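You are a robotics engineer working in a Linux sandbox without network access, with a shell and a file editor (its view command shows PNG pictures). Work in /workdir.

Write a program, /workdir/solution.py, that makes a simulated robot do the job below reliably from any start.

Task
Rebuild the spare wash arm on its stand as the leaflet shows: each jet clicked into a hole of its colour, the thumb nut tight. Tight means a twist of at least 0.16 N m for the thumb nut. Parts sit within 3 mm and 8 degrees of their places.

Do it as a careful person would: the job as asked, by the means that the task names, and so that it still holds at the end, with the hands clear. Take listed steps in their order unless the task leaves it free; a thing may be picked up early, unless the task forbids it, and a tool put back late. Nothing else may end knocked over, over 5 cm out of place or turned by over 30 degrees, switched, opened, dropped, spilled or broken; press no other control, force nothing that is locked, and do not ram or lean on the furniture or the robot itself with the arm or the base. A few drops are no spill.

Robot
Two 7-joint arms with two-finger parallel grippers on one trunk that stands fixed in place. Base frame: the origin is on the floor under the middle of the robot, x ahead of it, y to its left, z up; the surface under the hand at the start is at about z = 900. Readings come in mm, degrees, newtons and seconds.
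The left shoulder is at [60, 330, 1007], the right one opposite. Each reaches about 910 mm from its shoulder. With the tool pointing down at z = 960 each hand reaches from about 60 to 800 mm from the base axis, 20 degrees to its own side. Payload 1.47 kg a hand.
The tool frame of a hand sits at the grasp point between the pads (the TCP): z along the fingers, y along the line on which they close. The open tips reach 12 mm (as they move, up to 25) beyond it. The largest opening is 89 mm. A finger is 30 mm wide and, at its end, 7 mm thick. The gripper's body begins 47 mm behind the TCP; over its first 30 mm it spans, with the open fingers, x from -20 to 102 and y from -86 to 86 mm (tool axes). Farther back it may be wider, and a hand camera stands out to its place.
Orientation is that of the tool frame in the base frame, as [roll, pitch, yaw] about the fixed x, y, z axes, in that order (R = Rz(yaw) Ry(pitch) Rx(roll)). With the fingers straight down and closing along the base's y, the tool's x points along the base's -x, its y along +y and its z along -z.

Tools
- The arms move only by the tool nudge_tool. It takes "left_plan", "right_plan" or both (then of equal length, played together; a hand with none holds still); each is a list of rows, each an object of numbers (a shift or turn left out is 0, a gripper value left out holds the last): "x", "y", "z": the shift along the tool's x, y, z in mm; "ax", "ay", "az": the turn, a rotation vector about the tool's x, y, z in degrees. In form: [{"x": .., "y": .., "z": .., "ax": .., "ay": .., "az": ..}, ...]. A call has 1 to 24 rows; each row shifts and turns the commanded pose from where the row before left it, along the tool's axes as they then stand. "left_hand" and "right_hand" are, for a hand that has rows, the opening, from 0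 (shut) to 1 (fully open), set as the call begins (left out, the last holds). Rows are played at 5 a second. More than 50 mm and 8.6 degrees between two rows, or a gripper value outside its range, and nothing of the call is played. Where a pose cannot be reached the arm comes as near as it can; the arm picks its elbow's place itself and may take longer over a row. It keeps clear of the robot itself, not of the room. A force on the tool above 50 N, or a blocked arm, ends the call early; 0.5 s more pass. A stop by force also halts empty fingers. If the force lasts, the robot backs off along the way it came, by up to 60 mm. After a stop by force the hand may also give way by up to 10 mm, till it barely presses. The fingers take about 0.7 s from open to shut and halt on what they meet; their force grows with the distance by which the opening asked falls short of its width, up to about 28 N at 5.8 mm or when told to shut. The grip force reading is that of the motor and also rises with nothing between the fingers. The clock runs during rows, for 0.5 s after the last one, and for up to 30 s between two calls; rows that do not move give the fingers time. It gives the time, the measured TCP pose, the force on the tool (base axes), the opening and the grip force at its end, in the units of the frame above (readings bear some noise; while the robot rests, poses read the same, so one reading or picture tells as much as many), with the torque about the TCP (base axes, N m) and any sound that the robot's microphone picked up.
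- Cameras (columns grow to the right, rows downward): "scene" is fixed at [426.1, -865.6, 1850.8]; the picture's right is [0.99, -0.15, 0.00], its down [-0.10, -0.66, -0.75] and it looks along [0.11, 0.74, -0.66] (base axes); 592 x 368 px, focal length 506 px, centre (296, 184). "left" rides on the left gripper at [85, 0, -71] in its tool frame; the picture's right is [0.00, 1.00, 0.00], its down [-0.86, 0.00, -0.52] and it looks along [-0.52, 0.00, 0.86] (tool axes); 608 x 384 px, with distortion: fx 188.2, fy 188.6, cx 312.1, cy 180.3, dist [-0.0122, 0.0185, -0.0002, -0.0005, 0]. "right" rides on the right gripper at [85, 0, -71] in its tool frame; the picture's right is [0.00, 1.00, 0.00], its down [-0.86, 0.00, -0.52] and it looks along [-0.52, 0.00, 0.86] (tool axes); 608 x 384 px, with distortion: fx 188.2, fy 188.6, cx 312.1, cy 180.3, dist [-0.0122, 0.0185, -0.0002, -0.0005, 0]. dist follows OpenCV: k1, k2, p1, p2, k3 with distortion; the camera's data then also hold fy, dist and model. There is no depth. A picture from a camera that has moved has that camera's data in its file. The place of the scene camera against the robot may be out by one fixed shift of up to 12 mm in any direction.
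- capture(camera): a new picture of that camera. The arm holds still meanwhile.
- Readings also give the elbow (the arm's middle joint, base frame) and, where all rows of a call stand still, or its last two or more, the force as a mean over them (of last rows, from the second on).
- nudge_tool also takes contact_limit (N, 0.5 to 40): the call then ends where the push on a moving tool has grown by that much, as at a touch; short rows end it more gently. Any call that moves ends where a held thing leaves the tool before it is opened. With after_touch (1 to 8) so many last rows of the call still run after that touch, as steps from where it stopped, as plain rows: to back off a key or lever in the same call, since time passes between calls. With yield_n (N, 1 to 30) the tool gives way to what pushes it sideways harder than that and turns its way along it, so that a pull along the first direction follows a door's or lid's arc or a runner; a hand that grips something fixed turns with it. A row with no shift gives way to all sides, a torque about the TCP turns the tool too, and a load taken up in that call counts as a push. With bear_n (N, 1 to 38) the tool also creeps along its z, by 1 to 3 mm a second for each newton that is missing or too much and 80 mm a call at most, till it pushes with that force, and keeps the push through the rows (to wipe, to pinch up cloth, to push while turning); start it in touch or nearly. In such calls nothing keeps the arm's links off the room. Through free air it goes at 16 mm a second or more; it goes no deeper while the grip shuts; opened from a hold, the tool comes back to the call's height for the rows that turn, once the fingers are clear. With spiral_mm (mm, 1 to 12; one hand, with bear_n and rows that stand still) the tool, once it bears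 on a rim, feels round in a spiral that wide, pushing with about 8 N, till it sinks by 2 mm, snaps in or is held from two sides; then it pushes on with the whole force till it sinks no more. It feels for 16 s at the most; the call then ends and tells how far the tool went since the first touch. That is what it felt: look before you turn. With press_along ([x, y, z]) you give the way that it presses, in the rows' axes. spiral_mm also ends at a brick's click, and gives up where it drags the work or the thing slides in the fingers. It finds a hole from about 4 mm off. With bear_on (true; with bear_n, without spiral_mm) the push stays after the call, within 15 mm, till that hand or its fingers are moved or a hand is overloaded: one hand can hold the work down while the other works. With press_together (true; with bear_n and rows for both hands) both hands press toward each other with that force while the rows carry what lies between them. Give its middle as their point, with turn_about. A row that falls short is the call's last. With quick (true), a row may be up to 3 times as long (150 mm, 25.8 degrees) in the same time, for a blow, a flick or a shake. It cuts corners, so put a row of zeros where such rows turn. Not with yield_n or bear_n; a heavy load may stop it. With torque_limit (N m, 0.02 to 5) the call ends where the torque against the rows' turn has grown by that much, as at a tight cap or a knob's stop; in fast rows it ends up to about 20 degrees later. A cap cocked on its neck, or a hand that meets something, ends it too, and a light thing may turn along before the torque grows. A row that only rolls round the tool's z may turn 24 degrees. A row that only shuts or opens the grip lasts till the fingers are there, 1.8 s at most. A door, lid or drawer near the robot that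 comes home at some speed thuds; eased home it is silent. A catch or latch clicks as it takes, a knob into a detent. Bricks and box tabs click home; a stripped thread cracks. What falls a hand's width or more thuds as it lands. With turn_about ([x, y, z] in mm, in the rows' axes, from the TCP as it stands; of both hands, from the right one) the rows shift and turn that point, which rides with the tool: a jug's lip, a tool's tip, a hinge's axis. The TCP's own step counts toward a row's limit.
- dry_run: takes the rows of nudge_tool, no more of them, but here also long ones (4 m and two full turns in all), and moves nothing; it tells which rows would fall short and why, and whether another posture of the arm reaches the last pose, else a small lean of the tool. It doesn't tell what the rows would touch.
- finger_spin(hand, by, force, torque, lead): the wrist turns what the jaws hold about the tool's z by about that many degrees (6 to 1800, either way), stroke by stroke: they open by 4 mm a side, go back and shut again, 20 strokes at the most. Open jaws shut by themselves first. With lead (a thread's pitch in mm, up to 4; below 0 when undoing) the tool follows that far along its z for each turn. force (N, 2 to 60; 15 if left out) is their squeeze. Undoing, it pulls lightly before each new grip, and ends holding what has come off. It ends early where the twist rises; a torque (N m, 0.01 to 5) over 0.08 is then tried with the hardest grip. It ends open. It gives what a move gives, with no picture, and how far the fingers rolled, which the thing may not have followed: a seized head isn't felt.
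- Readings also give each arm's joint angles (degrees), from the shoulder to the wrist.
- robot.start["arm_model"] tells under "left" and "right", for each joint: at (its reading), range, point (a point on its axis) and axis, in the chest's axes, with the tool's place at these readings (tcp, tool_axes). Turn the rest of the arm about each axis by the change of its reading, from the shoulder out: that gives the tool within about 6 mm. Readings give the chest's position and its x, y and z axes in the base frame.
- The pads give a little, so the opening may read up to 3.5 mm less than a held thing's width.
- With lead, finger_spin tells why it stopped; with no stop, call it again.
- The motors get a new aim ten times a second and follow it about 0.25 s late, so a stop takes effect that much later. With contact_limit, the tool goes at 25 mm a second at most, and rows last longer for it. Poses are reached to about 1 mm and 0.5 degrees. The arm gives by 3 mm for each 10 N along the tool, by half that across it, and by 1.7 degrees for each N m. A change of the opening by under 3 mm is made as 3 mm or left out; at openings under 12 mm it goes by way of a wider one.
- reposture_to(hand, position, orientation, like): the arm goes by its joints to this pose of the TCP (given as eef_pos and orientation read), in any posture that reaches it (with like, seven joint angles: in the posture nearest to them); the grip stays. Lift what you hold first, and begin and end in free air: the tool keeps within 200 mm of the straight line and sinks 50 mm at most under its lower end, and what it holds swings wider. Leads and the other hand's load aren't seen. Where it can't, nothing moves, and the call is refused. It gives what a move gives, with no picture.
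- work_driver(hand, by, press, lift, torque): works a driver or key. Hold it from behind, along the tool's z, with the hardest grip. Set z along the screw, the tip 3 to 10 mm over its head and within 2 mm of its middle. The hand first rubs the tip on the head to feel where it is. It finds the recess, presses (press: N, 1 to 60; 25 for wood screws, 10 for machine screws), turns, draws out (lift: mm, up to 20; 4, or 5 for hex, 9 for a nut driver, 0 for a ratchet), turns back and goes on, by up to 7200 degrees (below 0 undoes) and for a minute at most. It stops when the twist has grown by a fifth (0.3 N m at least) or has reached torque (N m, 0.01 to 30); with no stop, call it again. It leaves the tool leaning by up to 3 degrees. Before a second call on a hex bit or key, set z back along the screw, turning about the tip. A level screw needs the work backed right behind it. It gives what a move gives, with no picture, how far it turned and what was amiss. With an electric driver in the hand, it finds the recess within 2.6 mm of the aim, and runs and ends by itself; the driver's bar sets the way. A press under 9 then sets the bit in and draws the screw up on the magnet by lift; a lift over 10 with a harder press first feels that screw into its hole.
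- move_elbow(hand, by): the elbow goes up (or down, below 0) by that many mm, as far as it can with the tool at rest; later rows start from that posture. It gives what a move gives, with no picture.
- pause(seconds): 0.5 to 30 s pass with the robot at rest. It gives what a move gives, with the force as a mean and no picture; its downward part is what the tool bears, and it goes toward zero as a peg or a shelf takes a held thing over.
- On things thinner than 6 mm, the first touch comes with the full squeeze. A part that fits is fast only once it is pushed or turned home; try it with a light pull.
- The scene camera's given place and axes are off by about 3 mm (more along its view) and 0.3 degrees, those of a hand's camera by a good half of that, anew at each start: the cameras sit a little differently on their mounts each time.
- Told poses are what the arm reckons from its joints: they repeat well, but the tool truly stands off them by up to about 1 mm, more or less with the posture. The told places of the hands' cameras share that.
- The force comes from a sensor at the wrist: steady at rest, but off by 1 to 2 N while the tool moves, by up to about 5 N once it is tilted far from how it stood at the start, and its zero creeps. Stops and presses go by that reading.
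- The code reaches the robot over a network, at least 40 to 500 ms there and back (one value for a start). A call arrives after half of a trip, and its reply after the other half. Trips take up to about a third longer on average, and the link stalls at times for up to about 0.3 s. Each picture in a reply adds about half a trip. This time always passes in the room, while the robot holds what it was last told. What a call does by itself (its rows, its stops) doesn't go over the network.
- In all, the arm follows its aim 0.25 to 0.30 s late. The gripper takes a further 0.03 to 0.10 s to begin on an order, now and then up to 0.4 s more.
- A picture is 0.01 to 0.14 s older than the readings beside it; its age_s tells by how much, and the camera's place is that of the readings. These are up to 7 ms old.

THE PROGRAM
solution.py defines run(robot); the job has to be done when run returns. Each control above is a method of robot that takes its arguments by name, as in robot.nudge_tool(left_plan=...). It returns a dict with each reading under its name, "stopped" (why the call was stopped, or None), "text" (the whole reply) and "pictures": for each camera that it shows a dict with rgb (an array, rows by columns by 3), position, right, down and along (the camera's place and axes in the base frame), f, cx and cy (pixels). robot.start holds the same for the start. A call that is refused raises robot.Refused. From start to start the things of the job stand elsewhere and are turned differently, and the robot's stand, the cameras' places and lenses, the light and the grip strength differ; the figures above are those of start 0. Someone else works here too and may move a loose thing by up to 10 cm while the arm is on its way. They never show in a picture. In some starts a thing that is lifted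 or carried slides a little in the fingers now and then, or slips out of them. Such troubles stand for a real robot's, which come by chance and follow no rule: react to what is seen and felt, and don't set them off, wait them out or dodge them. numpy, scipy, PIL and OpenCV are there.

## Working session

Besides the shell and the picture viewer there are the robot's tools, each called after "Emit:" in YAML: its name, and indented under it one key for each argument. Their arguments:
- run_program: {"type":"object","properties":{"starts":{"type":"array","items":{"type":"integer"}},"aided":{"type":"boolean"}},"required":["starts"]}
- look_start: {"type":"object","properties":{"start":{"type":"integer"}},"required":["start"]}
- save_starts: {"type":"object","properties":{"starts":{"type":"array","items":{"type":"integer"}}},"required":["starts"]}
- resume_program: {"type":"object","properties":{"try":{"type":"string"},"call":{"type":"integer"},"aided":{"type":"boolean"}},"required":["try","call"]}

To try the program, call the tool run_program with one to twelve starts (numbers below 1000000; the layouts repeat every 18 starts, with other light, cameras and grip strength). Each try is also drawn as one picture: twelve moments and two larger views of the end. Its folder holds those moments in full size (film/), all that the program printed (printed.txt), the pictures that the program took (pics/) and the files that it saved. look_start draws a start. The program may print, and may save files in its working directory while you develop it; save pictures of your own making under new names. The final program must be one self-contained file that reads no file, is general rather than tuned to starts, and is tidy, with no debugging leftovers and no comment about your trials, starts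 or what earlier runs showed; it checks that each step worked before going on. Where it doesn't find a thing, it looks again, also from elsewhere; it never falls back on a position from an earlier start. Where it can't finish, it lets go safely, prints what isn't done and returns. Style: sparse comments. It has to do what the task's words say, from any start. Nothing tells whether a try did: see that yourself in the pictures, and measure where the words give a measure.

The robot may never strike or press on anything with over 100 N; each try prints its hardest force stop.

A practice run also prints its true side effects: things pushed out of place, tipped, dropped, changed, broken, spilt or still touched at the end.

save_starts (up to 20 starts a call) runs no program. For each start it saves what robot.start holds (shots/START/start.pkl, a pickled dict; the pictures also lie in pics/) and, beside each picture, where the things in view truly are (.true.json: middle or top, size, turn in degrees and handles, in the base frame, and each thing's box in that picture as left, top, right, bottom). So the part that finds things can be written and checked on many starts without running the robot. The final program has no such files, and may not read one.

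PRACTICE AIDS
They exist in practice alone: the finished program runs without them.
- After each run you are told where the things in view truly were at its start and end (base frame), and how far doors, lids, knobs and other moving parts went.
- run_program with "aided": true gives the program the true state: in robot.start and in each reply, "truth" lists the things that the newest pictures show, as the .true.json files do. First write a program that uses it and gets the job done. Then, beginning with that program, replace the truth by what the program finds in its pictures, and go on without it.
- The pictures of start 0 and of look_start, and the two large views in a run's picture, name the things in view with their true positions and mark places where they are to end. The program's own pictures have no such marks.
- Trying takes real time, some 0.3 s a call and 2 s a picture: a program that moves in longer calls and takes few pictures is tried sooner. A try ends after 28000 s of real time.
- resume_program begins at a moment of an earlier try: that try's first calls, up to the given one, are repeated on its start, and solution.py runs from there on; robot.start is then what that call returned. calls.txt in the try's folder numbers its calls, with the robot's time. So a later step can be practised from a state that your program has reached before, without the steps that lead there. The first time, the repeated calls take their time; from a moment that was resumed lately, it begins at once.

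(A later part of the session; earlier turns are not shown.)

Emit:
run_program:
  starts: [284,285,286,287,288,289,290,291,292,293,294,295]

```text
start 284: the program ran to its end; ended at 1049 s after 689 calls; force stops 0; side effects: none; picture: runs/063_start284/film.png
truly, at the start (base frame, mm): spindle stand middle [592.0, 21.0, 959.0], turned -81.0 degrees; bearing ring middle [538.0, 300.0, 910.0], turned -95.0 degrees; spare wash arm middle [428.0, 75.0, 913.0], turned -93.0 degrees; hub bush middle [628.0, 292.0, 920.0], turned -95.0 degrees; rinse rose middle [634.0, 370.0, 911.0], turned -95.0 degrees; thumb nut middle [545.0, 379.0, 913.0], turned -95.0 degrees; spray jet middle [558.0, -298.0, 920.0], turned -90.0 degrees; spray jet middle [617.0, -151.0, 909.0], turned -59.0 degrees; spray jet middle [468.0, -219.0, 909.0], turned -32.0 degrees; spray jet middle [603.0, -298.0, 920.0], turned -90.0 degrees; spray jet middle [648.0, -242.0, 920.0], turned -90.0 degrees; spray jet middle [513.0, -298.0, 920.0], turned -90.0 degrees; spray jet middle [648.0, -298.0, 920.0], turned -90.0 degrees; spray jet middle [522.0, -183.0, 909.0], turned -166.0 degrees; jet tray middle [580.0, -270.0, 910.0], turned -90.0 degrees; hub parts tray middle [586.0, 336.0, 911.0], turned -95.0 degrees
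truly, at the end (base frame, mm): spindle stand middle [653.0, 28.0, 959.0], turned -81.0 degrees; bearing ring middle [653.0, 29.0, 946.0], turned -119.0 degrees; spare wash arm middle [653.0, 29.0, 965.0], turned -76.0 degrees; hub bush middle [653.0, 29.0, 974.0], turned -122.0 degrees; rinse rose middle [653.0, 29.0, 997.0], turned -159.0 degrees; thumb nut middle [652.0, 29.0, 1014.0], turned -125.0 degrees; spray jet middle [639.0, 82.0, 975.0], turned -74.0 degrees; spray jet middle [676.0, -63.0, 975.0], turned -91.0 degrees; spray jet middle [686.0, -102.0, 975.0], turned -121.0 degrees; spray jet middle [610.0, 198.0, 975.0], turned -76.0 degrees; spray jet middle [629.0, 121.0, 975.0], turned -88.0 degrees; spray jet middle [666.0, -24.0, 975.0], turned -77.0 degrees; spray jet middle [620.0, 160.0, 975.0], turned -76.0 degrees; spray jet middle [696.0, -141.0, 975.0], turned -106.0 degrees; hub parts tray middle [586.0, 336.0, 911.0], turned -95.0 degrees; jet tray middle [580.0, -270.0, 910.0], turned -90.0 degrees

start 285: the program ran to its end; ended at 1045 s after 661 calls; force stops 0; side effects: none; picture: runs/063_start285/film.png
truly, at the start (base frame, mm): spindle stand middle [640.0, 118.0, 959.0], turned -3.0 degrees; bearing ring middle [605.0, 353.0, 910.0], turned -94.0 degrees; spare wash arm middle [474.0, 134.0, 913.0], turned -90.0 degrees; hub bush middle [695.0, 346.0, 920.0], turned -94.0 degrees; rinse rose middle [700.0, 424.0, 911.0], turned -94.0 degrees; thumb nut middle [610.0, 433.0, 913.0], turned -94.0 degrees; spray jet middle [608.0, -248.0, 920.0], turned -90.0 degrees; spray jet middle [616.0, -124.0, 909.0], turned -4.0 degrees; spray jet middle [572.0, -91.0, 909.0], turned 77.0 degrees; spray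 jet middle [653.0, -248.0, 920.0], turned -90.0 degrees; spray jet middle [698.0, -192.0, 920.0], turned -90.0 degrees; spray jet middle [563.0, -248.0, 920.0], turned -90.0 degrees; spray jet middle [698.0, -248.0, 920.0], turned -90.0 degrees; spray jet middle [523.0, -187.0, 909.0], turned -89.0 degrees; jet tray middle [630.0, -220.0, 910.0], turned -90.0 degrees
truly, at the end (base frame, mm): spindle stand middle [640.0, 118.0, 959.0], turned -3.0 degrees; bearing ring middle [640.0, 118.0, 946.0], turned -160.0 degrees; spare wash arm middle [639.0, 118.0, 965.0], turned -78.0 degrees; hub bush middle [640.0, 118.0, 974.0], turned -119.0 degrees; rinse rose middle [640.0, 118.0, 997.0], turned -156.0 degrees; thumb nut middle [639.0, 118.0, 1014.0], turned -119.0 degrees; spray jet middle [628.0, 172.0, 975.0], turned -91.0 degrees; spray jet middle [659.0, 25.0, 975.0], turned 171.0 degrees; spray jet middle [667.0, -14.0, 975.0], turned -113.0 degrees; spray jet middle [604.0, 290.0, 975.0], turned -77.0 degrees; spray jet middle [620.0, 211.0, 975.0], turned -77.0 degrees; spray jet middle [651.0, 65.0, 975.0], turned -94.0 degrees; spray jet middle [612.0, 251.0, 975.0], turned -80.0 degrees; spray jet middle [675.0, -53.0, 975.0], turned -93.0 degrees; hub parts tray middle [653.0, 389.0, 911.0], turned -94.0 degrees

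start 286: the program ran to its end; ended at 1071 s after 710 calls; force stops 0; side effects: none; picture: runs/063_start286/film.png
truly, at the start (base frame, mm): spindle stand middle [594.0, 50.0, 959.0], turned -35.0 degrees; bearing ring middle [531.0, 338.0, 910.0], turned 155.0 degrees; spare wash arm middle [517.0, 224.0, 913.0], turned -10.0 degrees; hub bush middle [617.0, 363.0, 920.0], turned -86.0 degrees; rinse rose middle [611.0, 440.0, 911.0], turned -86.0 degrees; thumb nut middle [521.0, 436.0, 913.0], turned -86.0 degrees; spray jet middle [608.0, -248.0, 920.0], turned -90.0 degrees; spray jet middle [521.0, -135.0, 909.0], turned -59.0 degrees; spray jet middle [640.0, -80.0, 909.0], turned -33.0 degrees; spray jet middle [653.0, -248.0, 920.0], turned -90.0 degrees; spray jet middle [698.0, -192.0, 920.0], turned -90.0 degrees; spray jet middle [563.0, -248.0, 920.0], turned -90.0 degrees; spray jet middle [698.0, -248.0, 920.0], turned -90.0 degrees; spray jet middle [598.0, -123.0, 909.0], turned 71.0 degrees; jet tray middle [630.0, -220.0, 910.0], turned -90.0 degrees; hub parts tray middle [569.0, 399.0, 911.0], turned -86.0 degrees
truly, at the end (base frame, mm): spindle stand middle [594.0, 50.0, 959.0], turned -35.0 degrees; spare wash arm middle [594.0, 50.0, 965.0], turned -111.0 degrees; rinse rose middle [594.0, 50.0, 997.0], turned 154.0 degrees; thumb nut middle [594.0, 50.0, 1014.0], turned -125.0 degrees; spray jet middle [613.0, 102.0, 975.0], turned -123.0 degrees; spray jet middle [560.0, -39.0, 975.0], turned -150.0 degrees; spray jet middle [546.0, -76.0, 975.0], turned -171.0 degrees; spray jet middle [656.0, 214.0, 975.0], turned -73.0 degrees; spray jet middle [627.0, 139.0, 975.0], turned -124.0 degrees;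 spray jet middle [574.0, -1.0, 975.0], turned -127.0 degrees; spray jet middle [642.0, 176.0, 975.0], turned -59.0 degrees; spray jet middle [532.0, -114.0, 975.0], turned 174.0 degrees; hub parts tray middle [569.0, 399.0, 911.0], turned -86.0 degrees

start 287: the program ran to its end; ended at 905 s after 635 calls; force stops 0; side effects: none; picture: runs/063_start287/film.png
truly, at the start (base frame, mm): spindle stand middle [590.0, 30.0, 959.0], turned -90.0 degrees; bearing ring middle [562.0, 156.0, 906.0], turned -58.0 degrees; spare wash arm middle [450.0, 32.0, 913.0], turned -85.0 degrees; hub bush middle [666.0, 273.0, 920.0], turned -98.0 degrees; rinse rose middle [678.0, 350.0, 911.0], turned -98.0 degrees; thumb nut middle [589.0, 365.0, 913.0], turned -98.0 degrees; spray jet middle [558.0, -298.0, 921.0], turned -90.0 degrees; spray jet middle [530.0, -149.0, 909.0], turned -170.0 degrees; spray jet middle [570.0, -175.0, 909.0], turned -86.0 degrees; spray jet middle [603.0, -298.0, 921.0], turned -90.0 degrees; spray jet middle [648.0, -242.0, 921.0], turned -90.0 degrees; spray jet middle [513.0, -298.0, 921.0], turned -90.0 degrees; spray jet middle [648.0, -298.0, 921.0], turned -90.0 degrees; spray jet middle [489.0, -190.0, 909.0], turned 47.0 degrees; jet tray middle [580.0, -270.0, 910.0], turned -90.0 degrees
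truly, at the end (base frame, mm): spindle stand middle [590.0, 30.0, 959.0], turned -90.0 degrees; spare wash arm middle [591.0, 31.0, 965.0], turned -66.0 degrees; hub bush middle [591.0, 31.0, 974.0], turned -123.0 degrees; rinse rose middle [591.0, 31.0, 997.0], turned -174.0 degrees; thumb nut middle [590.0, 31.0, 1014.0], turned -148.0 degrees; spray jet middle [568.0, 81.0, 975.0], turned -64.0 degrees; spray jet middle [630.0, -56.0, 975.0], turned -114.0 degrees; spray jet middle [647.0, -92.0, 975.0], turned -118.0 degrees; spray jet middle [519.0, 190.0, 975.0], turned -66.0 degrees; spray jet middle [552.0, 118.0, 975.0], turned -79.0 degrees; spray jet middle [614.0, -19.0, 975.0], turned -67.0 degrees; spray jet middle [535.0, 154.0, 975.0], turned -67.0 degrees; spray jet middle [663.0, -128.0, 975.0], turned -95.0 degrees; jet tray middle [580.0, -270.0, 910.0], turned -90.0 degrees; hub parts tray middle [628.0, 319.0, 911.0], turned -98.0 degrees

start 288: the program ran to its end; ended at 1346 s after 713 calls; force stops 0; side effects: none; picture: runs/063_start288/film.png
truly, at the start (base frame, mm): spindle stand middle [640.0, 106.0, 959.0], turned -87.0 degrees; bearing ring middle [589.0, 250.0, 906.0], turned 27.0 degrees; spare wash arm middle [495.0, 82.0, 913.0], turned -87.0 degrees; hub bush middle [675.0, 350.0, 920.0], turned -90.0 degrees; rinse rose middle [675.0, 428.0, 911.0], turned -90.0 degrees; thumb nut middle [585.0, 430.0, 913.0], turned -90.0 degrees; spray jet middle [607.0, -246.0, 920.0], turned -91.0 degrees; spray jet middle [585.0, -89.0, 909.0], turned -143.0 degrees; spray jet middle [593.0, -124.0, 909.0], turned 97.0 degrees; spray jet middle [652.0, -247.0, 920.0], turned -91.0 degrees; spray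 jet middle [699.0, -192.0, 920.0], turned -91.0 degrees; spray jet middle [562.0, -245.0, 920.0], turned -91.0 degrees; spray jet middle [697.0, -248.0, 920.0], turned -91.0 degrees; spray jet middle [642.0, -137.0, 909.0], turned -28.0 degrees; jet tray middle [630.0, -218.0, 910.0], turned -91.0 degrees
truly, at the end (base frame, mm): spindle stand middle [641.0, 106.0, 959.0], turned -87.0 degrees; bearing ring middle [642.0, 106.0, 946.0], turned 6.0 degrees; spare wash arm middle [642.0, 106.0, 965.0], turned -70.0 degrees; hub bush middle [641.0, 106.0, 974.0], turned -115.0 degrees; rinse rose middle [641.0, 106.0, 997.0], turned -152.0 degrees; thumb nut middle [641.0, 106.0, 1014.0], turned -119.0 degrees; spray jet middle [623.0, 158.0, 975.0], turned -85.0 degrees; spray jet middle [674.0, 17.0, 975.0], turned -64.0 degrees; spray jet middle [688.0, -20.0, 975.0], turned 141.0 degrees; spray jet middle [582.0, 271.0, 975.0], turned -84.0 degrees; spray jet middle [609.0, 196.0, 975.0], turned -85.0 degrees; spray jet middle [661.0, 55.0, 975.0], turned -86.0 degrees; spray jet middle [596.0, 233.0, 975.0], turned -72.0 degrees; spray jet middle [702.0, -58.0, 975.0], turned 2.0 degrees; hub parts tray middle [630.0, 390.0, 911.0], turned -90.0 degrees

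start 289: the program ran to its end; ended at 1184 s after 733 calls; force stops 0; side effects: none; picture: runs/063_start289/film.png
truly, at the start (base frame, mm): spindle stand middle [589.0, 97.0, 959.0], turned -85.0 degrees; bearing ring middle [562.0, 301.0, 906.0], turned -168.0 degrees; spare wash arm middle [449.0, 135.0, 913.0], turned -97.0 degrees; hub bush middle [621.0, 405.0, 920.0], turned -91.0 degrees; rinse rose middle [623.0, 483.0, 911.0], turned -91.0 degrees; thumb nut middle [533.0, 487.0, 913.0], turned -91.0 degrees; spray jet middle [562.0, -199.0, 920.0], turned -87.0 degrees; spray jet middle [604.0, -141.0, 920.0], turned -87.0 degrees; spray jet middle [563.0, -35.0, 909.0], turned -165.0 degrees; spray jet middle [607.0, -197.0, 920.0], turned -87.0 degrees; spray jet middle [649.0, -138.0, 920.0], turned -87.0 degrees; spray jet middle [517.0, -202.0, 920.0], turned -87.0 degrees; spray jet middle [652.0, -194.0, 920.0], turned -87.0 degrees; spray jet middle [486.0, -91.0, 912.0], turned 32.0 degrees; jet tray middle [583.0, -170.0, 910.0], turned -87.0 degrees
truly, at the end (base frame, mm): spindle stand middle [590.0, 97.0, 959.0], turned -85.0 degrees; spare wash arm middle [590.0, 97.0, 965.0], turned -59.0 degrees; hub bush middle [590.0, 97.0, 974.0], turned -121.0 degrees; rinse rose middle [590.0, 97.0, 997.0], turned -159.0 degrees; thumb nut middle [590.0, 97.0, 1014.0], turned -114.0 degrees; spray jet middle [619.0, 50.0, 975.0], turned -72.0 degrees; spray jet middle [562.0, 144.0, 975.0], turned -69.0 degrees; spray jet middle [661.0, -18.0, 975.0], turned -95.0 degrees; spray jet middle [499.0, 247.0, 975.0], turned -72.0 degrees; spray jet middle [541.0, 178.0, 975.0], turned -70.0 degrees; spray jet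 middle [640.0, 16.0, 975.0], turned -71.0 degrees; spray jet middle [520.0, 212.0, 975.0], turned -73.0 degrees; spray jet middle [681.0, -52.0, 975.0], turned -68.0 degrees; hub parts tray middle [577.0, 446.0, 911.0], turned -91.0 degrees

start 290: the program ran to its end; ended at 1065 s after 650 calls; force stops 0; side effects: none; picture: runs/063_start290/film.png
truly, at the start (base frame, mm): spindle stand middle [605.0, -41.0, 959.0], turned -97.0 degrees; bearing ring middle [582.0, 91.0, 906.0], turned 179.0 degrees; spare wash arm middle [482.0, 36.0, 913.0], turned -89.0 degrees; hub bush middle [675.0, 200.0, 920.0], turned -90.0 degrees; rinse rose middle [675.0, 278.0, 911.0], turned -90.0 degrees; thumb nut middle [585.0, 280.0, 913.0], turned -90.0 degrees; spray jet middle [608.0, -398.0, 920.0], turned -90.0 degrees; spray jet middle [510.0, -325.0, 909.0], turned 55.0 degrees; spray jet middle [567.0, -253.0, 909.0], turned 73.0 degrees; spray jet middle [653.0, -398.0, 920.0], turned -90.0 degrees; spray jet middle [698.0, -342.0, 920.0], turned -90.0 degrees; spray jet middle [563.0, -398.0, 920.0], turned -90.0 degrees; spray jet middle [698.0, -398.0, 920.0], turned -90.0 degrees; spray jet middle [655.0, -227.0, 909.0], turned 166.0 degrees; hub parts tray middle [630.0, 240.0, 911.0], turned -90.0 degrees; label drawer middle [351.0, -150.0, 771.0], slid to 0.0 (shut 0.0, open 240.0)
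truly, at the end (base frame, mm): spindle stand middle [605.0, -42.0, 959.0], turned -97.0 degrees; spare wash arm middle [606.0, -41.0, 965.0], turned -60.0 degrees; rinse rose middle [606.0, -41.0, 997.0], turned -75.0 degrees; thumb nut middle [605.0, -41.0, 1014.0], turned -116.0 degrees; spray jet middle [579.0, 7.0, 975.0], turned -59.0 degrees; spray jet middle [654.0, -123.0, 975.0], turned -108.0 degrees; spray jet middle [674.0, -158.0, 975.0], turned -119.0 degrees; spray jet middle [519.0, 111.0, 975.0], turned -61.0 degrees; spray jet middle [559.0, 41.0, 975.0], turned -59.0 degrees; spray jet middle [634.0, -89.0, 975.0], turned -47.0 degrees; spray jet middle [539.0, 76.0, 975.0], turned -58.0 degrees; spray jet middle [694.0, -193.0, 975.0], turned -135.0 degrees; jet tray middle [630.0, -370.0, 910.0], turned -90.0 degrees; sixth-size steel pan middle [570.0, 760.0, 920.0], turned 90.0 degrees; hub parts tray middle [630.0, 240.0, 911.0], turned -90.0 degrees
truly, parts that move: label drawer slides from 0 (shut) to 240 (open) mm: 0 at the start, 0 to 0 on the way, 0 at the end

start 291: the program ran to its end; ended at 1016 s after 697 calls; force stops 0; side effects: none; picture: runs/063_start291/film.png
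truly, at the start (base frame, mm): spindle stand middle [642.0, -30.0, 959.0], turned -93.0 degrees; bearing ring middle [613.0, 234.0, 910.0], turned -2.0 degrees; spare wash arm middle [484.0, -33.0, 913.0], turned -84.0 degrees; hub bush middle [678.0, 256.0, 920.0], turned -79.0 degrees; rinse rose middle [664.0, 333.0, 911.0], turned -79.0 degrees; thumb nut middle [575.0, 318.0, 913.0], turned -79.0 degrees; spray jet middle [608.0, -348.0, 920.0], turned -90.0 degrees; spray jet middle [660.0, -261.0, 916.0], turned -96.0 degrees; spray jet middle [630.0, -204.0, 909.0], turned -74.0 degrees; spray jet middle [653.0, -348.0, 920.0], turned -90.0 degrees; spray jet middle [698.0, -292.0, 920.0], turned -90.0 degrees; spray jet middle [563.0, -348.0, 920.0], turned -90.0 degrees; spray jet middle [698.0, -348.0, 920.0], turned -90.0 degrees; spray jet middle [509.0, -328.0, 909.0], turned -171.0 degrees; label drawer middle [351.0, -100.0, 771.0], slid to 0.0 (shut 0.0, open 240.0)
truly, at the end (base frame, mm): spindle stand middle [643.0, -31.0, 959.0], turned -93.0 degrees; spare wash arm middle [643.0, -30.0, 965.0], turned -60.0 degrees; hub bush middle [643.0, -30.0, 974.0], turned -104.0 degrees; rinse rose middle [643.0, -30.0, 997.0], turned -78.0 degrees; thumb nut middle [643.0, -30.0, 1014.0], turned -104.0 degrees; spray jet middle [616.0, 17.0, 975.0], turned -59.0 degrees; spray jet middle [691.0, -113.0, 975.0], turned -122.0 degrees; spray jet middle [711.0, -147.0, 975.0], turned -121.0 degrees; spray jet middle [556.0, 121.0, 975.0], turned -59.0 degrees; spray jet middle [596.0, 52.0, 975.0], turned -58.0 degrees; spray jet middle [576.0, 87.0, 975.0], turned -61.0 degrees; spray jet middle [731.0, -182.0, 975.0], turned -15.0 degrees; jet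 tray middle [630.0, -320.0, 910.0], turned -90.0 degrees; hub parts tray middle [627.0, 287.0, 911.0], turned -79.0 degrees
truly, parts that move: label drawer slides from 0 (shut) to 240 (open) mm: 0 at the start, 0 to 0 on the way, 0 at the end

start 292: the program ran to its end; ended at 1285 s after 839 calls; force stops 0; side effects: none; picture: runs/063_start292/film.png
truly, at the start (base frame, mm): spindle stand middle [587.0, -13.0, 959.0], turned -87.0 degrees; bearing ring middle [535.0, 180.0, 906.0], turned -108.0 degrees; spare wash arm middle [425.0, 51.0, 913.0], turned -90.0 degrees; hub bush middle [626.0, 315.0, 920.0], turned -82.0 degrees; rinse rose middle [616.0, 392.0, 911.0], turned -82.0 degrees; thumb nut middle [527.0, 382.0, 913.0], turned -82.0 degrees; spray jet middle [581.0, -296.0, 921.0], turned -88.0 degrees; spray jet middle [642.0, -173.0, 909.0], turned 30.0 degrees; spray jet middle [486.0, -229.0, 912.0], turned -165.0 degrees; spray jet middle [626.0, -295.0, 921.0], turned -88.0 degrees; spray jet middle [669.0, -237.0, 921.0], turned -88.0 degrees; spray jet middle [536.0, -297.0, 921.0], turned -88.0 degrees; spray jet middle [671.0, -293.0, 921.0], turned -88.0 degrees; spray jet middle [531.0, -161.0, 909.0], turned -144.0 degrees; hub parts tray middle [576.0, 348.0, 911.0], turned -82.0 degrees; jet tray middle [602.0, -267.0, 910.0], turned -88.0 degrees
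truly, at the end (base frame, mm): spindle stand middle [587.0, -13.0, 959.0], turned -87.0 degrees; bearing ring middle [588.0, -12.0, 946.0], turned -125.0 degrees; spare wash arm middle [587.0, -12.0, 965.0], turned -72.0 degrees; hub bush middle [587.0, -13.0, 974.0], turned -125.0 degrees; rinse rose middle [588.0, -12.0, 997.0], turned -91.0 degrees; thumb nut middle [587.0, -12.0, 1014.0], turned -116.0 degrees; spray jet middle [570.0, 40.0, 975.0], turned -68.0 degrees; spray jet middle [616.0, -103.0, 975.0], turned 59.0 degrees; spray jet middle [628.0, -141.0, 975.0], turned -146.0 degrees; spray jet middle [640.0, -179.0, 975.0], turned -70.0 degrees; spray jet middle [558.0, 78.0, 975.0], turned -85.0 degrees; spray jet middle [604.0, -65.0, 975.0], turned -72.0 degrees; spray jet middle [546.0, 116.0, 975.0], turned -71.0 degrees; spray jet middle [534.0, 155.0, 975.0], turned 171.0 degrees; hub parts tray middle [576.0, 348.0, 911.0], turned -82.0 degrees; jet tray middle [603.0, -267.0, 910.0], turned -88.0 degrees

start 293: the program ran to its end; ended at 910 s after 636 calls; force stops 0; side effects: none; picture: runs/063_start293/film.png
truly, at the start (base frame, mm): spindle stand middle [592.0, 32.0, 959.0], turned -100.0 degrees; bearing ring middle [541.0, 180.0, 906.0], turned -31.0 degrees; spare wash arm middle [425.0, 26.0, 913.0], turned -97.0 degrees; hub bush middle [648.0, 295.0, 920.0], turned -90.0 degrees; rinse rose middle [648.0, 373.0, 911.0], turned -90.0 degrees; thumb nut middle [558.0, 376.0, 913.0], turned -90.0 degrees; spray jet middle [543.0, -298.0, 921.0], turned -89.0 degrees; spray jet middle [494.0, -212.0, 915.0], turned -103.0 degrees; spray jet middle [587.0, -210.0, 915.0], turned 94.0 degrees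; spray jet middle [588.0, -297.0, 921.0], turned -89.0 degrees; spray jet middle [632.0, -240.0, 921.0], turned -89.0 degrees; spray jet middle [498.0, -299.0, 921.0], turned -89.0 degrees; spray jet middle [633.0, -296.0, 921.0], turned -89.0 degrees; spray jet middle [603.0, -161.0, 909.0], turned 62.0 degrees; jet tray middle [565.0, -269.0, 910.0], turned -89.0 degrees; hub parts tray middle [603.0, 335.0, 911.0], turned -90.0 degrees
truly, at the end (base frame, mm): spindle stand middle [592.0, 32.0, 959.0], turned -100.0 degrees; bearing ring middle [593.0, 33.0, 946.0], turned -46.0 degrees; spare wash arm middle [592.0, 33.0, 965.0], turned -62.0 degrees; hub bush middle [592.0, 33.0, 974.0], turned -118.0 degrees; rinse rose middle [592.0, 33.0, 997.0], turned -156.0 degrees; thumb nut middle [592.0, 33.0, 1014.0], turned -121.0 degrees; spray jet middle [618.0, -16.0, 975.0], turned -61.0 degrees; spray jet middle [637.0, -51.0, 975.0], turned -93.0 degrees; spray jet middle [656.0, -86.0, 975.0], turned -49.0 degrees; spray jet middle [510.0, 187.0, 975.0], turned -45.0 degrees; spray jet middle [548.0, 117.0, 975.0], turned -75.0 degrees; spray jet middle [567.0, 81.0, 975.0], turned -59.0 degrees; spray jet middle [529.0, 152.0, 975.0], turned -61.0 degrees; spray jet middle [675.0, -122.0, 975.0], turned -121.0 degrees; hub parts tray middle [603.0, 335.0, 911.0], turned -90.0 degrees; jet tray middle [565.0, -269.0, 910.0], turned -89.0 degrees

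start 294: the program ran to its end; ended at 1294 s after 727 calls; force stops 0; side effects: none; picture: runs/063_start294/film.png
truly, at the start (base frame, mm): spindle stand middle [639.0, 51.0, 959.0], turned -94.0 degrees; bearing ring middle [578.0, 186.0, 906.0], turned 46.0 degrees; spare wash arm middle [486.0, 41.0, 913.0], turned -96.0 degrees; hub bush middle [666.0, 313.0, 920.0], turned -85.0 degrees; rinse rose middle [659.0, 390.0, 911.0], turned -85.0 degrees; thumb nut middle [569.0, 384.0, 913.0], turned -85.0 degrees; spray jet middle [605.0, -305.0, 920.0], turned -91.0 degrees; spray jet middle [567.0, -170.0, 909.0], turned 103.0 degrees; spray jet middle [673.0, -140.0, 909.0], turned 163.0 degrees; spray jet middle [650.0, -306.0, 920.0], turned -91.0 degrees; spray jet middle [696.0, -250.0, 920.0], turned -91.0 degrees; spray jet middle [560.0, -304.0, 920.0], turned -91.0 degrees; spray jet middle [695.0, -306.0, 920.0], turned -91.0 degrees; spray jet middle [638.0, -150.0, 909.0], turned 162.0 degrees; jet tray middle [628.0, -277.0, 910.0], turned -91.0 degrees; hub parts tray middle [618.0, 348.0, 911.0], turned -85.0 degrees
truly, at the end (base frame, mm): spindle stand middle [640.0, 51.0, 959.0], turned -94.0 degrees; bearing ring middle [641.0, 51.0, 946.0], turned 33.0 degrees; spare wash arm middle [640.0, 51.0, 965.0], turned -60.0 degrees; hub bush middle [640.0, 51.0, 974.0], turned -108.0 degrees; rinse rose middle [640.0, 51.0, 997.0], turned -147.0 degrees; thumb nut middle [640.0, 52.0, 1014.0], turned -110.0 degrees; spray jet middle [613.0, 99.0, 975.0], turned -60.0 degrees; spray jet middle [687.0, -32.0, 975.0], turned 158.0 degrees; spray jet middle [707.0, -66.0, 975.0], turned -105.0 degrees; spray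 jet middle [554.0, 203.0, 975.0], turned -59.0 degrees; spray jet middle [593.0, 134.0, 975.0], turned -60.0 degrees; spray jet middle [667.0, 3.0, 975.0], turned -62.0 degrees; spray jet middle [573.0, 168.0, 975.0], turned -63.0 degrees; spray jet middle [726.0, -101.0, 975.0], turned -99.0 degrees; hub parts tray middle [618.0, 348.0, 911.0], turned -85.0 degrees; jet tray middle [628.0, -277.0, 910.0], turned -91.0 degrees

start 295: the program ran to its end; ended at 1164 s after 731 calls; force stops 0; side effects: none; picture: runs/063_start295/film.png
truly, at the start (base frame, mm): spindle stand middle [585.0, 36.0, 959.0], turned -94.0 degrees; bearing ring middle [561.0, 161.0, 906.0], turned -97.0 degrees; spare wash arm middle [452.0, 33.0, 913.0], turned -90.0 degrees; hub bush middle [607.0, 304.0, 920.0], turned -95.0 degrees; rinse rose middle [615.0, 382.0, 911.0], turned -95.0 degrees; thumb nut middle [525.0, 392.0, 913.0], turned -95.0 degrees; spray jet middle [557.0, -296.0, 920.0], turned -96.0 degrees; spray jet middle [579.0, -205.0, 917.0], turned -73.0 degrees; spray jet middle [596.0, -181.0, 909.0], turned -104.0 degrees; spray jet middle [602.0, -300.0, 920.0], turned -96.0 degrees; spray jet middle [652.0, -249.0, 920.0], turned -96.0 degrees; spray jet middle [512.0, -291.0, 920.0], turned -96.0 degrees; spray jet middle [646.0, -305.0, 920.0], turned -96.0 degrees; spray jet middle [471.0, -242.0, 912.0], turned 147.0 degrees; jet tray middle [582.0, -270.0, 910.0], turned -96.0 degrees; hub parts tray middle [566.0, 348.0, 911.0], turned -95.0 degrees
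truly, at the end (base frame, mm): spindle stand middle [585.0, 36.0, 959.0], turned -94.0 degrees; spare wash arm middle [586.0, 37.0, 965.0], turned -63.0 degrees; hub bush middle [586.0, 37.0, 974.0], turned -125.0 degrees; rinse rose middle [586.0, 37.0, 997.0], turned -162.0 degrees; thumb nut middle [585.0, 37.0, 1014.0], turned -131.0 degrees; spray jet middle [561.0, 86.0, 975.0], turned -68.0 degrees; spray jet middle [630.0, -47.0, 975.0], turned -168.0 degrees; spray jet middle [648.0, -82.0, 975.0], turned -131.0 degrees; spray jet middle [505.0, 193.0, 975.0], turned -23.0 degrees; spray jet middle [542.0, 122.0, 975.0], turned -78.0 degrees; spray jet middle [611.0, -11.0, 975.0], turned -69.0 degrees; spray jet middle [524.0, 157.0, 975.0], turned -70.0 degrees; spray jet middle [667.0, -118.0, 975.0], turned 164.0 degrees; hub parts tray middle [566.0, 348.0, 911.0], turned -95.0 degrees; jet tray middle [582.0, -271.0, 910.0], turned -96.0 degrees
truly, parts that move: label drawer slides from 0 (shut) to 240 (open) mm: 0 at the start, 0 to 0 on the way, 0 at the end
```

View /workdir/runs/063_start291/film.png

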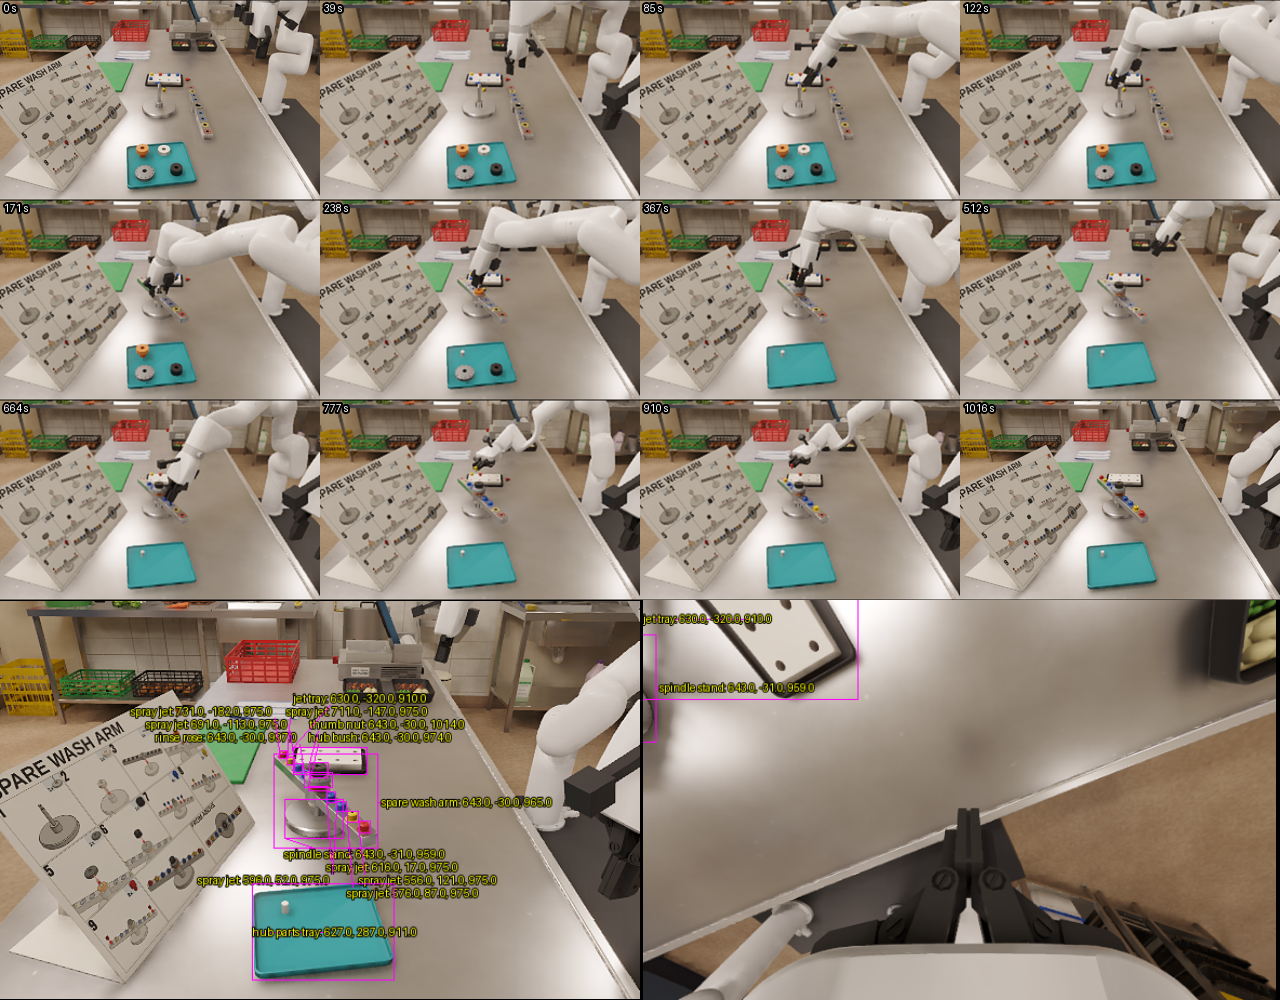

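```bash
cd /workdir; wc -c runs/063_*/printed.txt; ls runs/063_start291 runs/063_start291/film; ls runs/063_start291/pics | tail -8; cmp solution.py final_v6.py && echo same
```

```text
0 runs/063_start284/printed.txt
0 runs/063_start285/printed.txt
0 runs/063_start286/printed.txt
0 runs/063_start287/printed.txt
0 runs/063_start288/printed.txt
0 runs/063_start289/printed.txt
0 runs/063_start290/printed.txt
0 runs/063_start291/printed.txt
0 runs/063_start292/printed.txt
0 runs/063_start293/printed.txt
0 runs/063_start294/printed.txt
0 runs/063_start295/printed.txt
0 total
runs/063_start291:
calls.txt
film
film.png
pics
printed.txt
solution.py

runs/063_start291/film:
00_0s.png
01_39s.png
02_85s.png
03_122s.png
04_171s.png
05_238s.png
06_367s.png
07_512s.png
08_664s.png
09_777s.png
10_910s.png
11_1016s.png
716_right.json
716_right.png
726_right.json
726_right.png
731_right.json
731_right.png
735_left.json
735_left.png
same
```

```bash
cd /workdir; python3 - <<'E'
from PIL import Image
import glob
fs=sorted(glob.glob('runs/063_start291/pics/*.png'))[-4:]
print(fs)
ims=[Image.open(f).convert('RGB') for f in fs]
W=Image.new('RGB',(608*2,384*2))
for i,m in enumerate(ims): W.paste(m,(608*(i%2),384*(i//2)))
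W.resize((1824,1152),Image.LANCZOS).save('v/end291.png')
E
```

```text
['runs/063_start291/pics/716_right.png', 'runs/063_start291/pics/726_right.png', 'runs/063_start291/pics/731_right.png', 'runs/063_start291/pics/735_left.png']
```

View /workdir/v/end291.png

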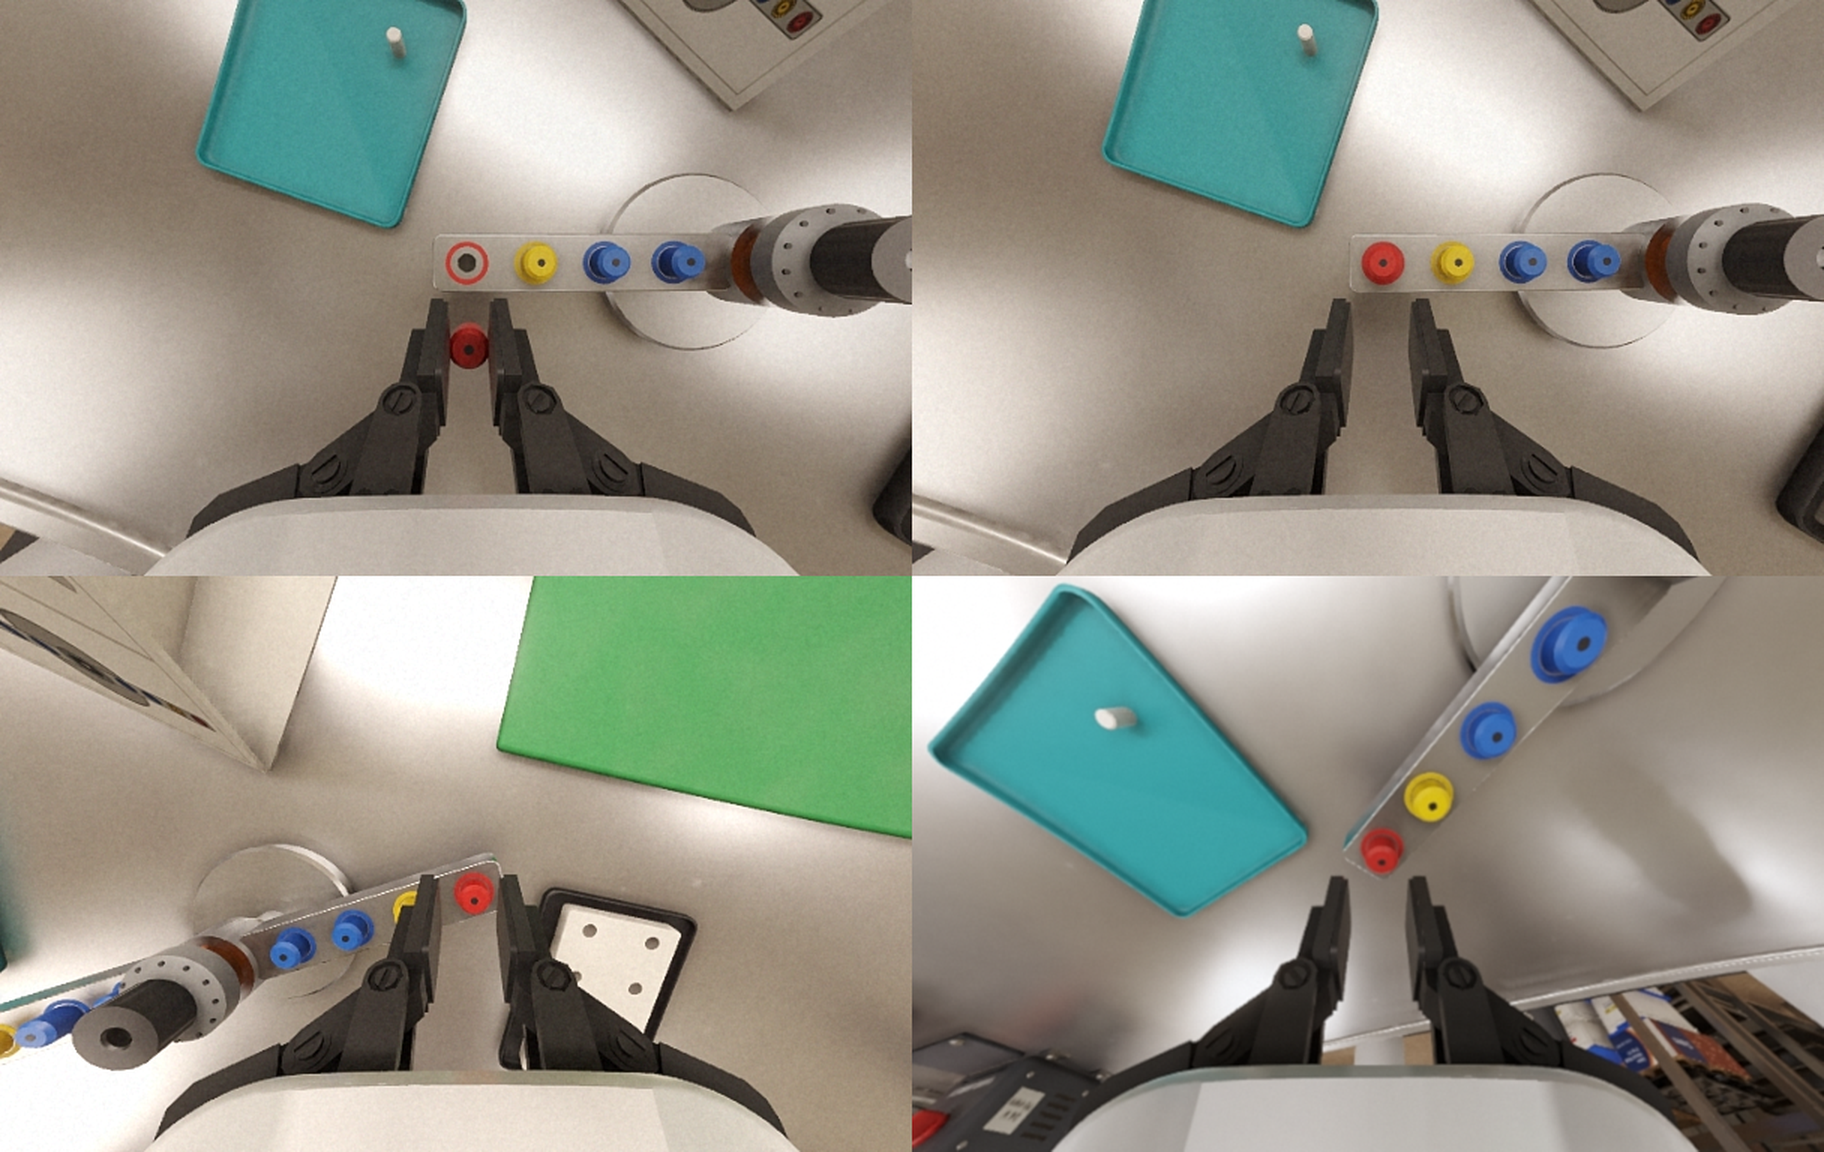

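```bash
cd /workdir; grep -n "#" solution.py; grep -n "print(\|open(\|truth\|FAKE\|note(\|pickle\|import " solution.py; tail -50 solution.py
```

```text
12:# Lengths are in mm, angles in degrees; heights of parts count from the table.
27:# A jet is two convex bodies, each a list of (offset from the head's centre toward the tip, radius).
1440:        # The held wash arm would hide the stand from straight above.
1928:            # The arm rocks on its hub, so the hole sinks under the jet.
2068:            # A jet that is down and bears the whole push time after time is home, even unheard.
2:from collections import namedtuple
3:from contextlib import suppress
4:from heapq import heappop, heappush
5:from itertools import islice, product
7:import cv2
8:import numpy as np
9:from scipy.optimize import least_squares, minimize
10:from scipy.spatial.transform import Rotation
1512:                print(f'Fetching the {part.name} again, as {slip}.')
2090:                print(f'Fetching a {colour} jet again, as {slip}.')
2128:        print(f'Stopped, as {trouble}. Not done: {", ".join(job.left_to_do())}.')
2133:            print(f'The {hand.side} hand is not parked: {trouble}.')
                    self.bring_jet(colour, empty)
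                elif loose:
                    self.press(loose[:1] if colour == 'blue' else holes)
                else:
                    return
            except Slipped as slip:
                print(f'Fetching a {colour} jet again, as {slip}.')
                self.search_jets(colour)
        raise Trouble(f'a {colour} jet does not go in')

    def rebuild(self):
        self.get_bearings()
        for part in (RING, ARM, BUSH, ROSE, NUT):
            self.mount(part)
        self.link.snaps = 0
        self.search_jets(COLOURS[0])
        for colour in COLOURS:
            self.fit_jets(colour)

    def left_to_do(self):
        return ([part.name for part in (RING, ARM, BUSH, ROSE, NUT) if part not in self.scene.mounted]
                + [f'{colour} jet' for offset, colour in HOLES.items() if offset not in self.clicked])

    def stand_down(self, hand):
        """Put back what the hand holds, let go and withdraw."""
        scene = self.scene
        on_spindle = apart(hand.point, scene.stand) < 30 and hand.point[2] < scene.table + SPINDLE_TOP + 22
        if len(hand.load) and not on_spindle:
            try:
                self.put_back(hand)
            except Trouble:
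                hand.feel(at(hand.point, scene.table + 10))
        if len(hand.load):
            hand.grip(hand.opening + 12)
        if norm(hand.point - hand.rest[0]) > 20:
            hand.rise(scene.table + 170)
            self.park(hand)


def run(robot):
    job = Job(robot)
    try:
        job.rebuild()
    except (Trouble, robot.Refused) as trouble:
        print(f'Stopped, as {trouble}. Not done: {", ".join(job.left_to_do())}.')
    for hand in (job.left, job.right):
        try:
            job.stand_down(hand)
        except (Trouble, robot.Refused) as trouble:
            print(f'The {hand.side} hand is not parked: {trouble}.')
```

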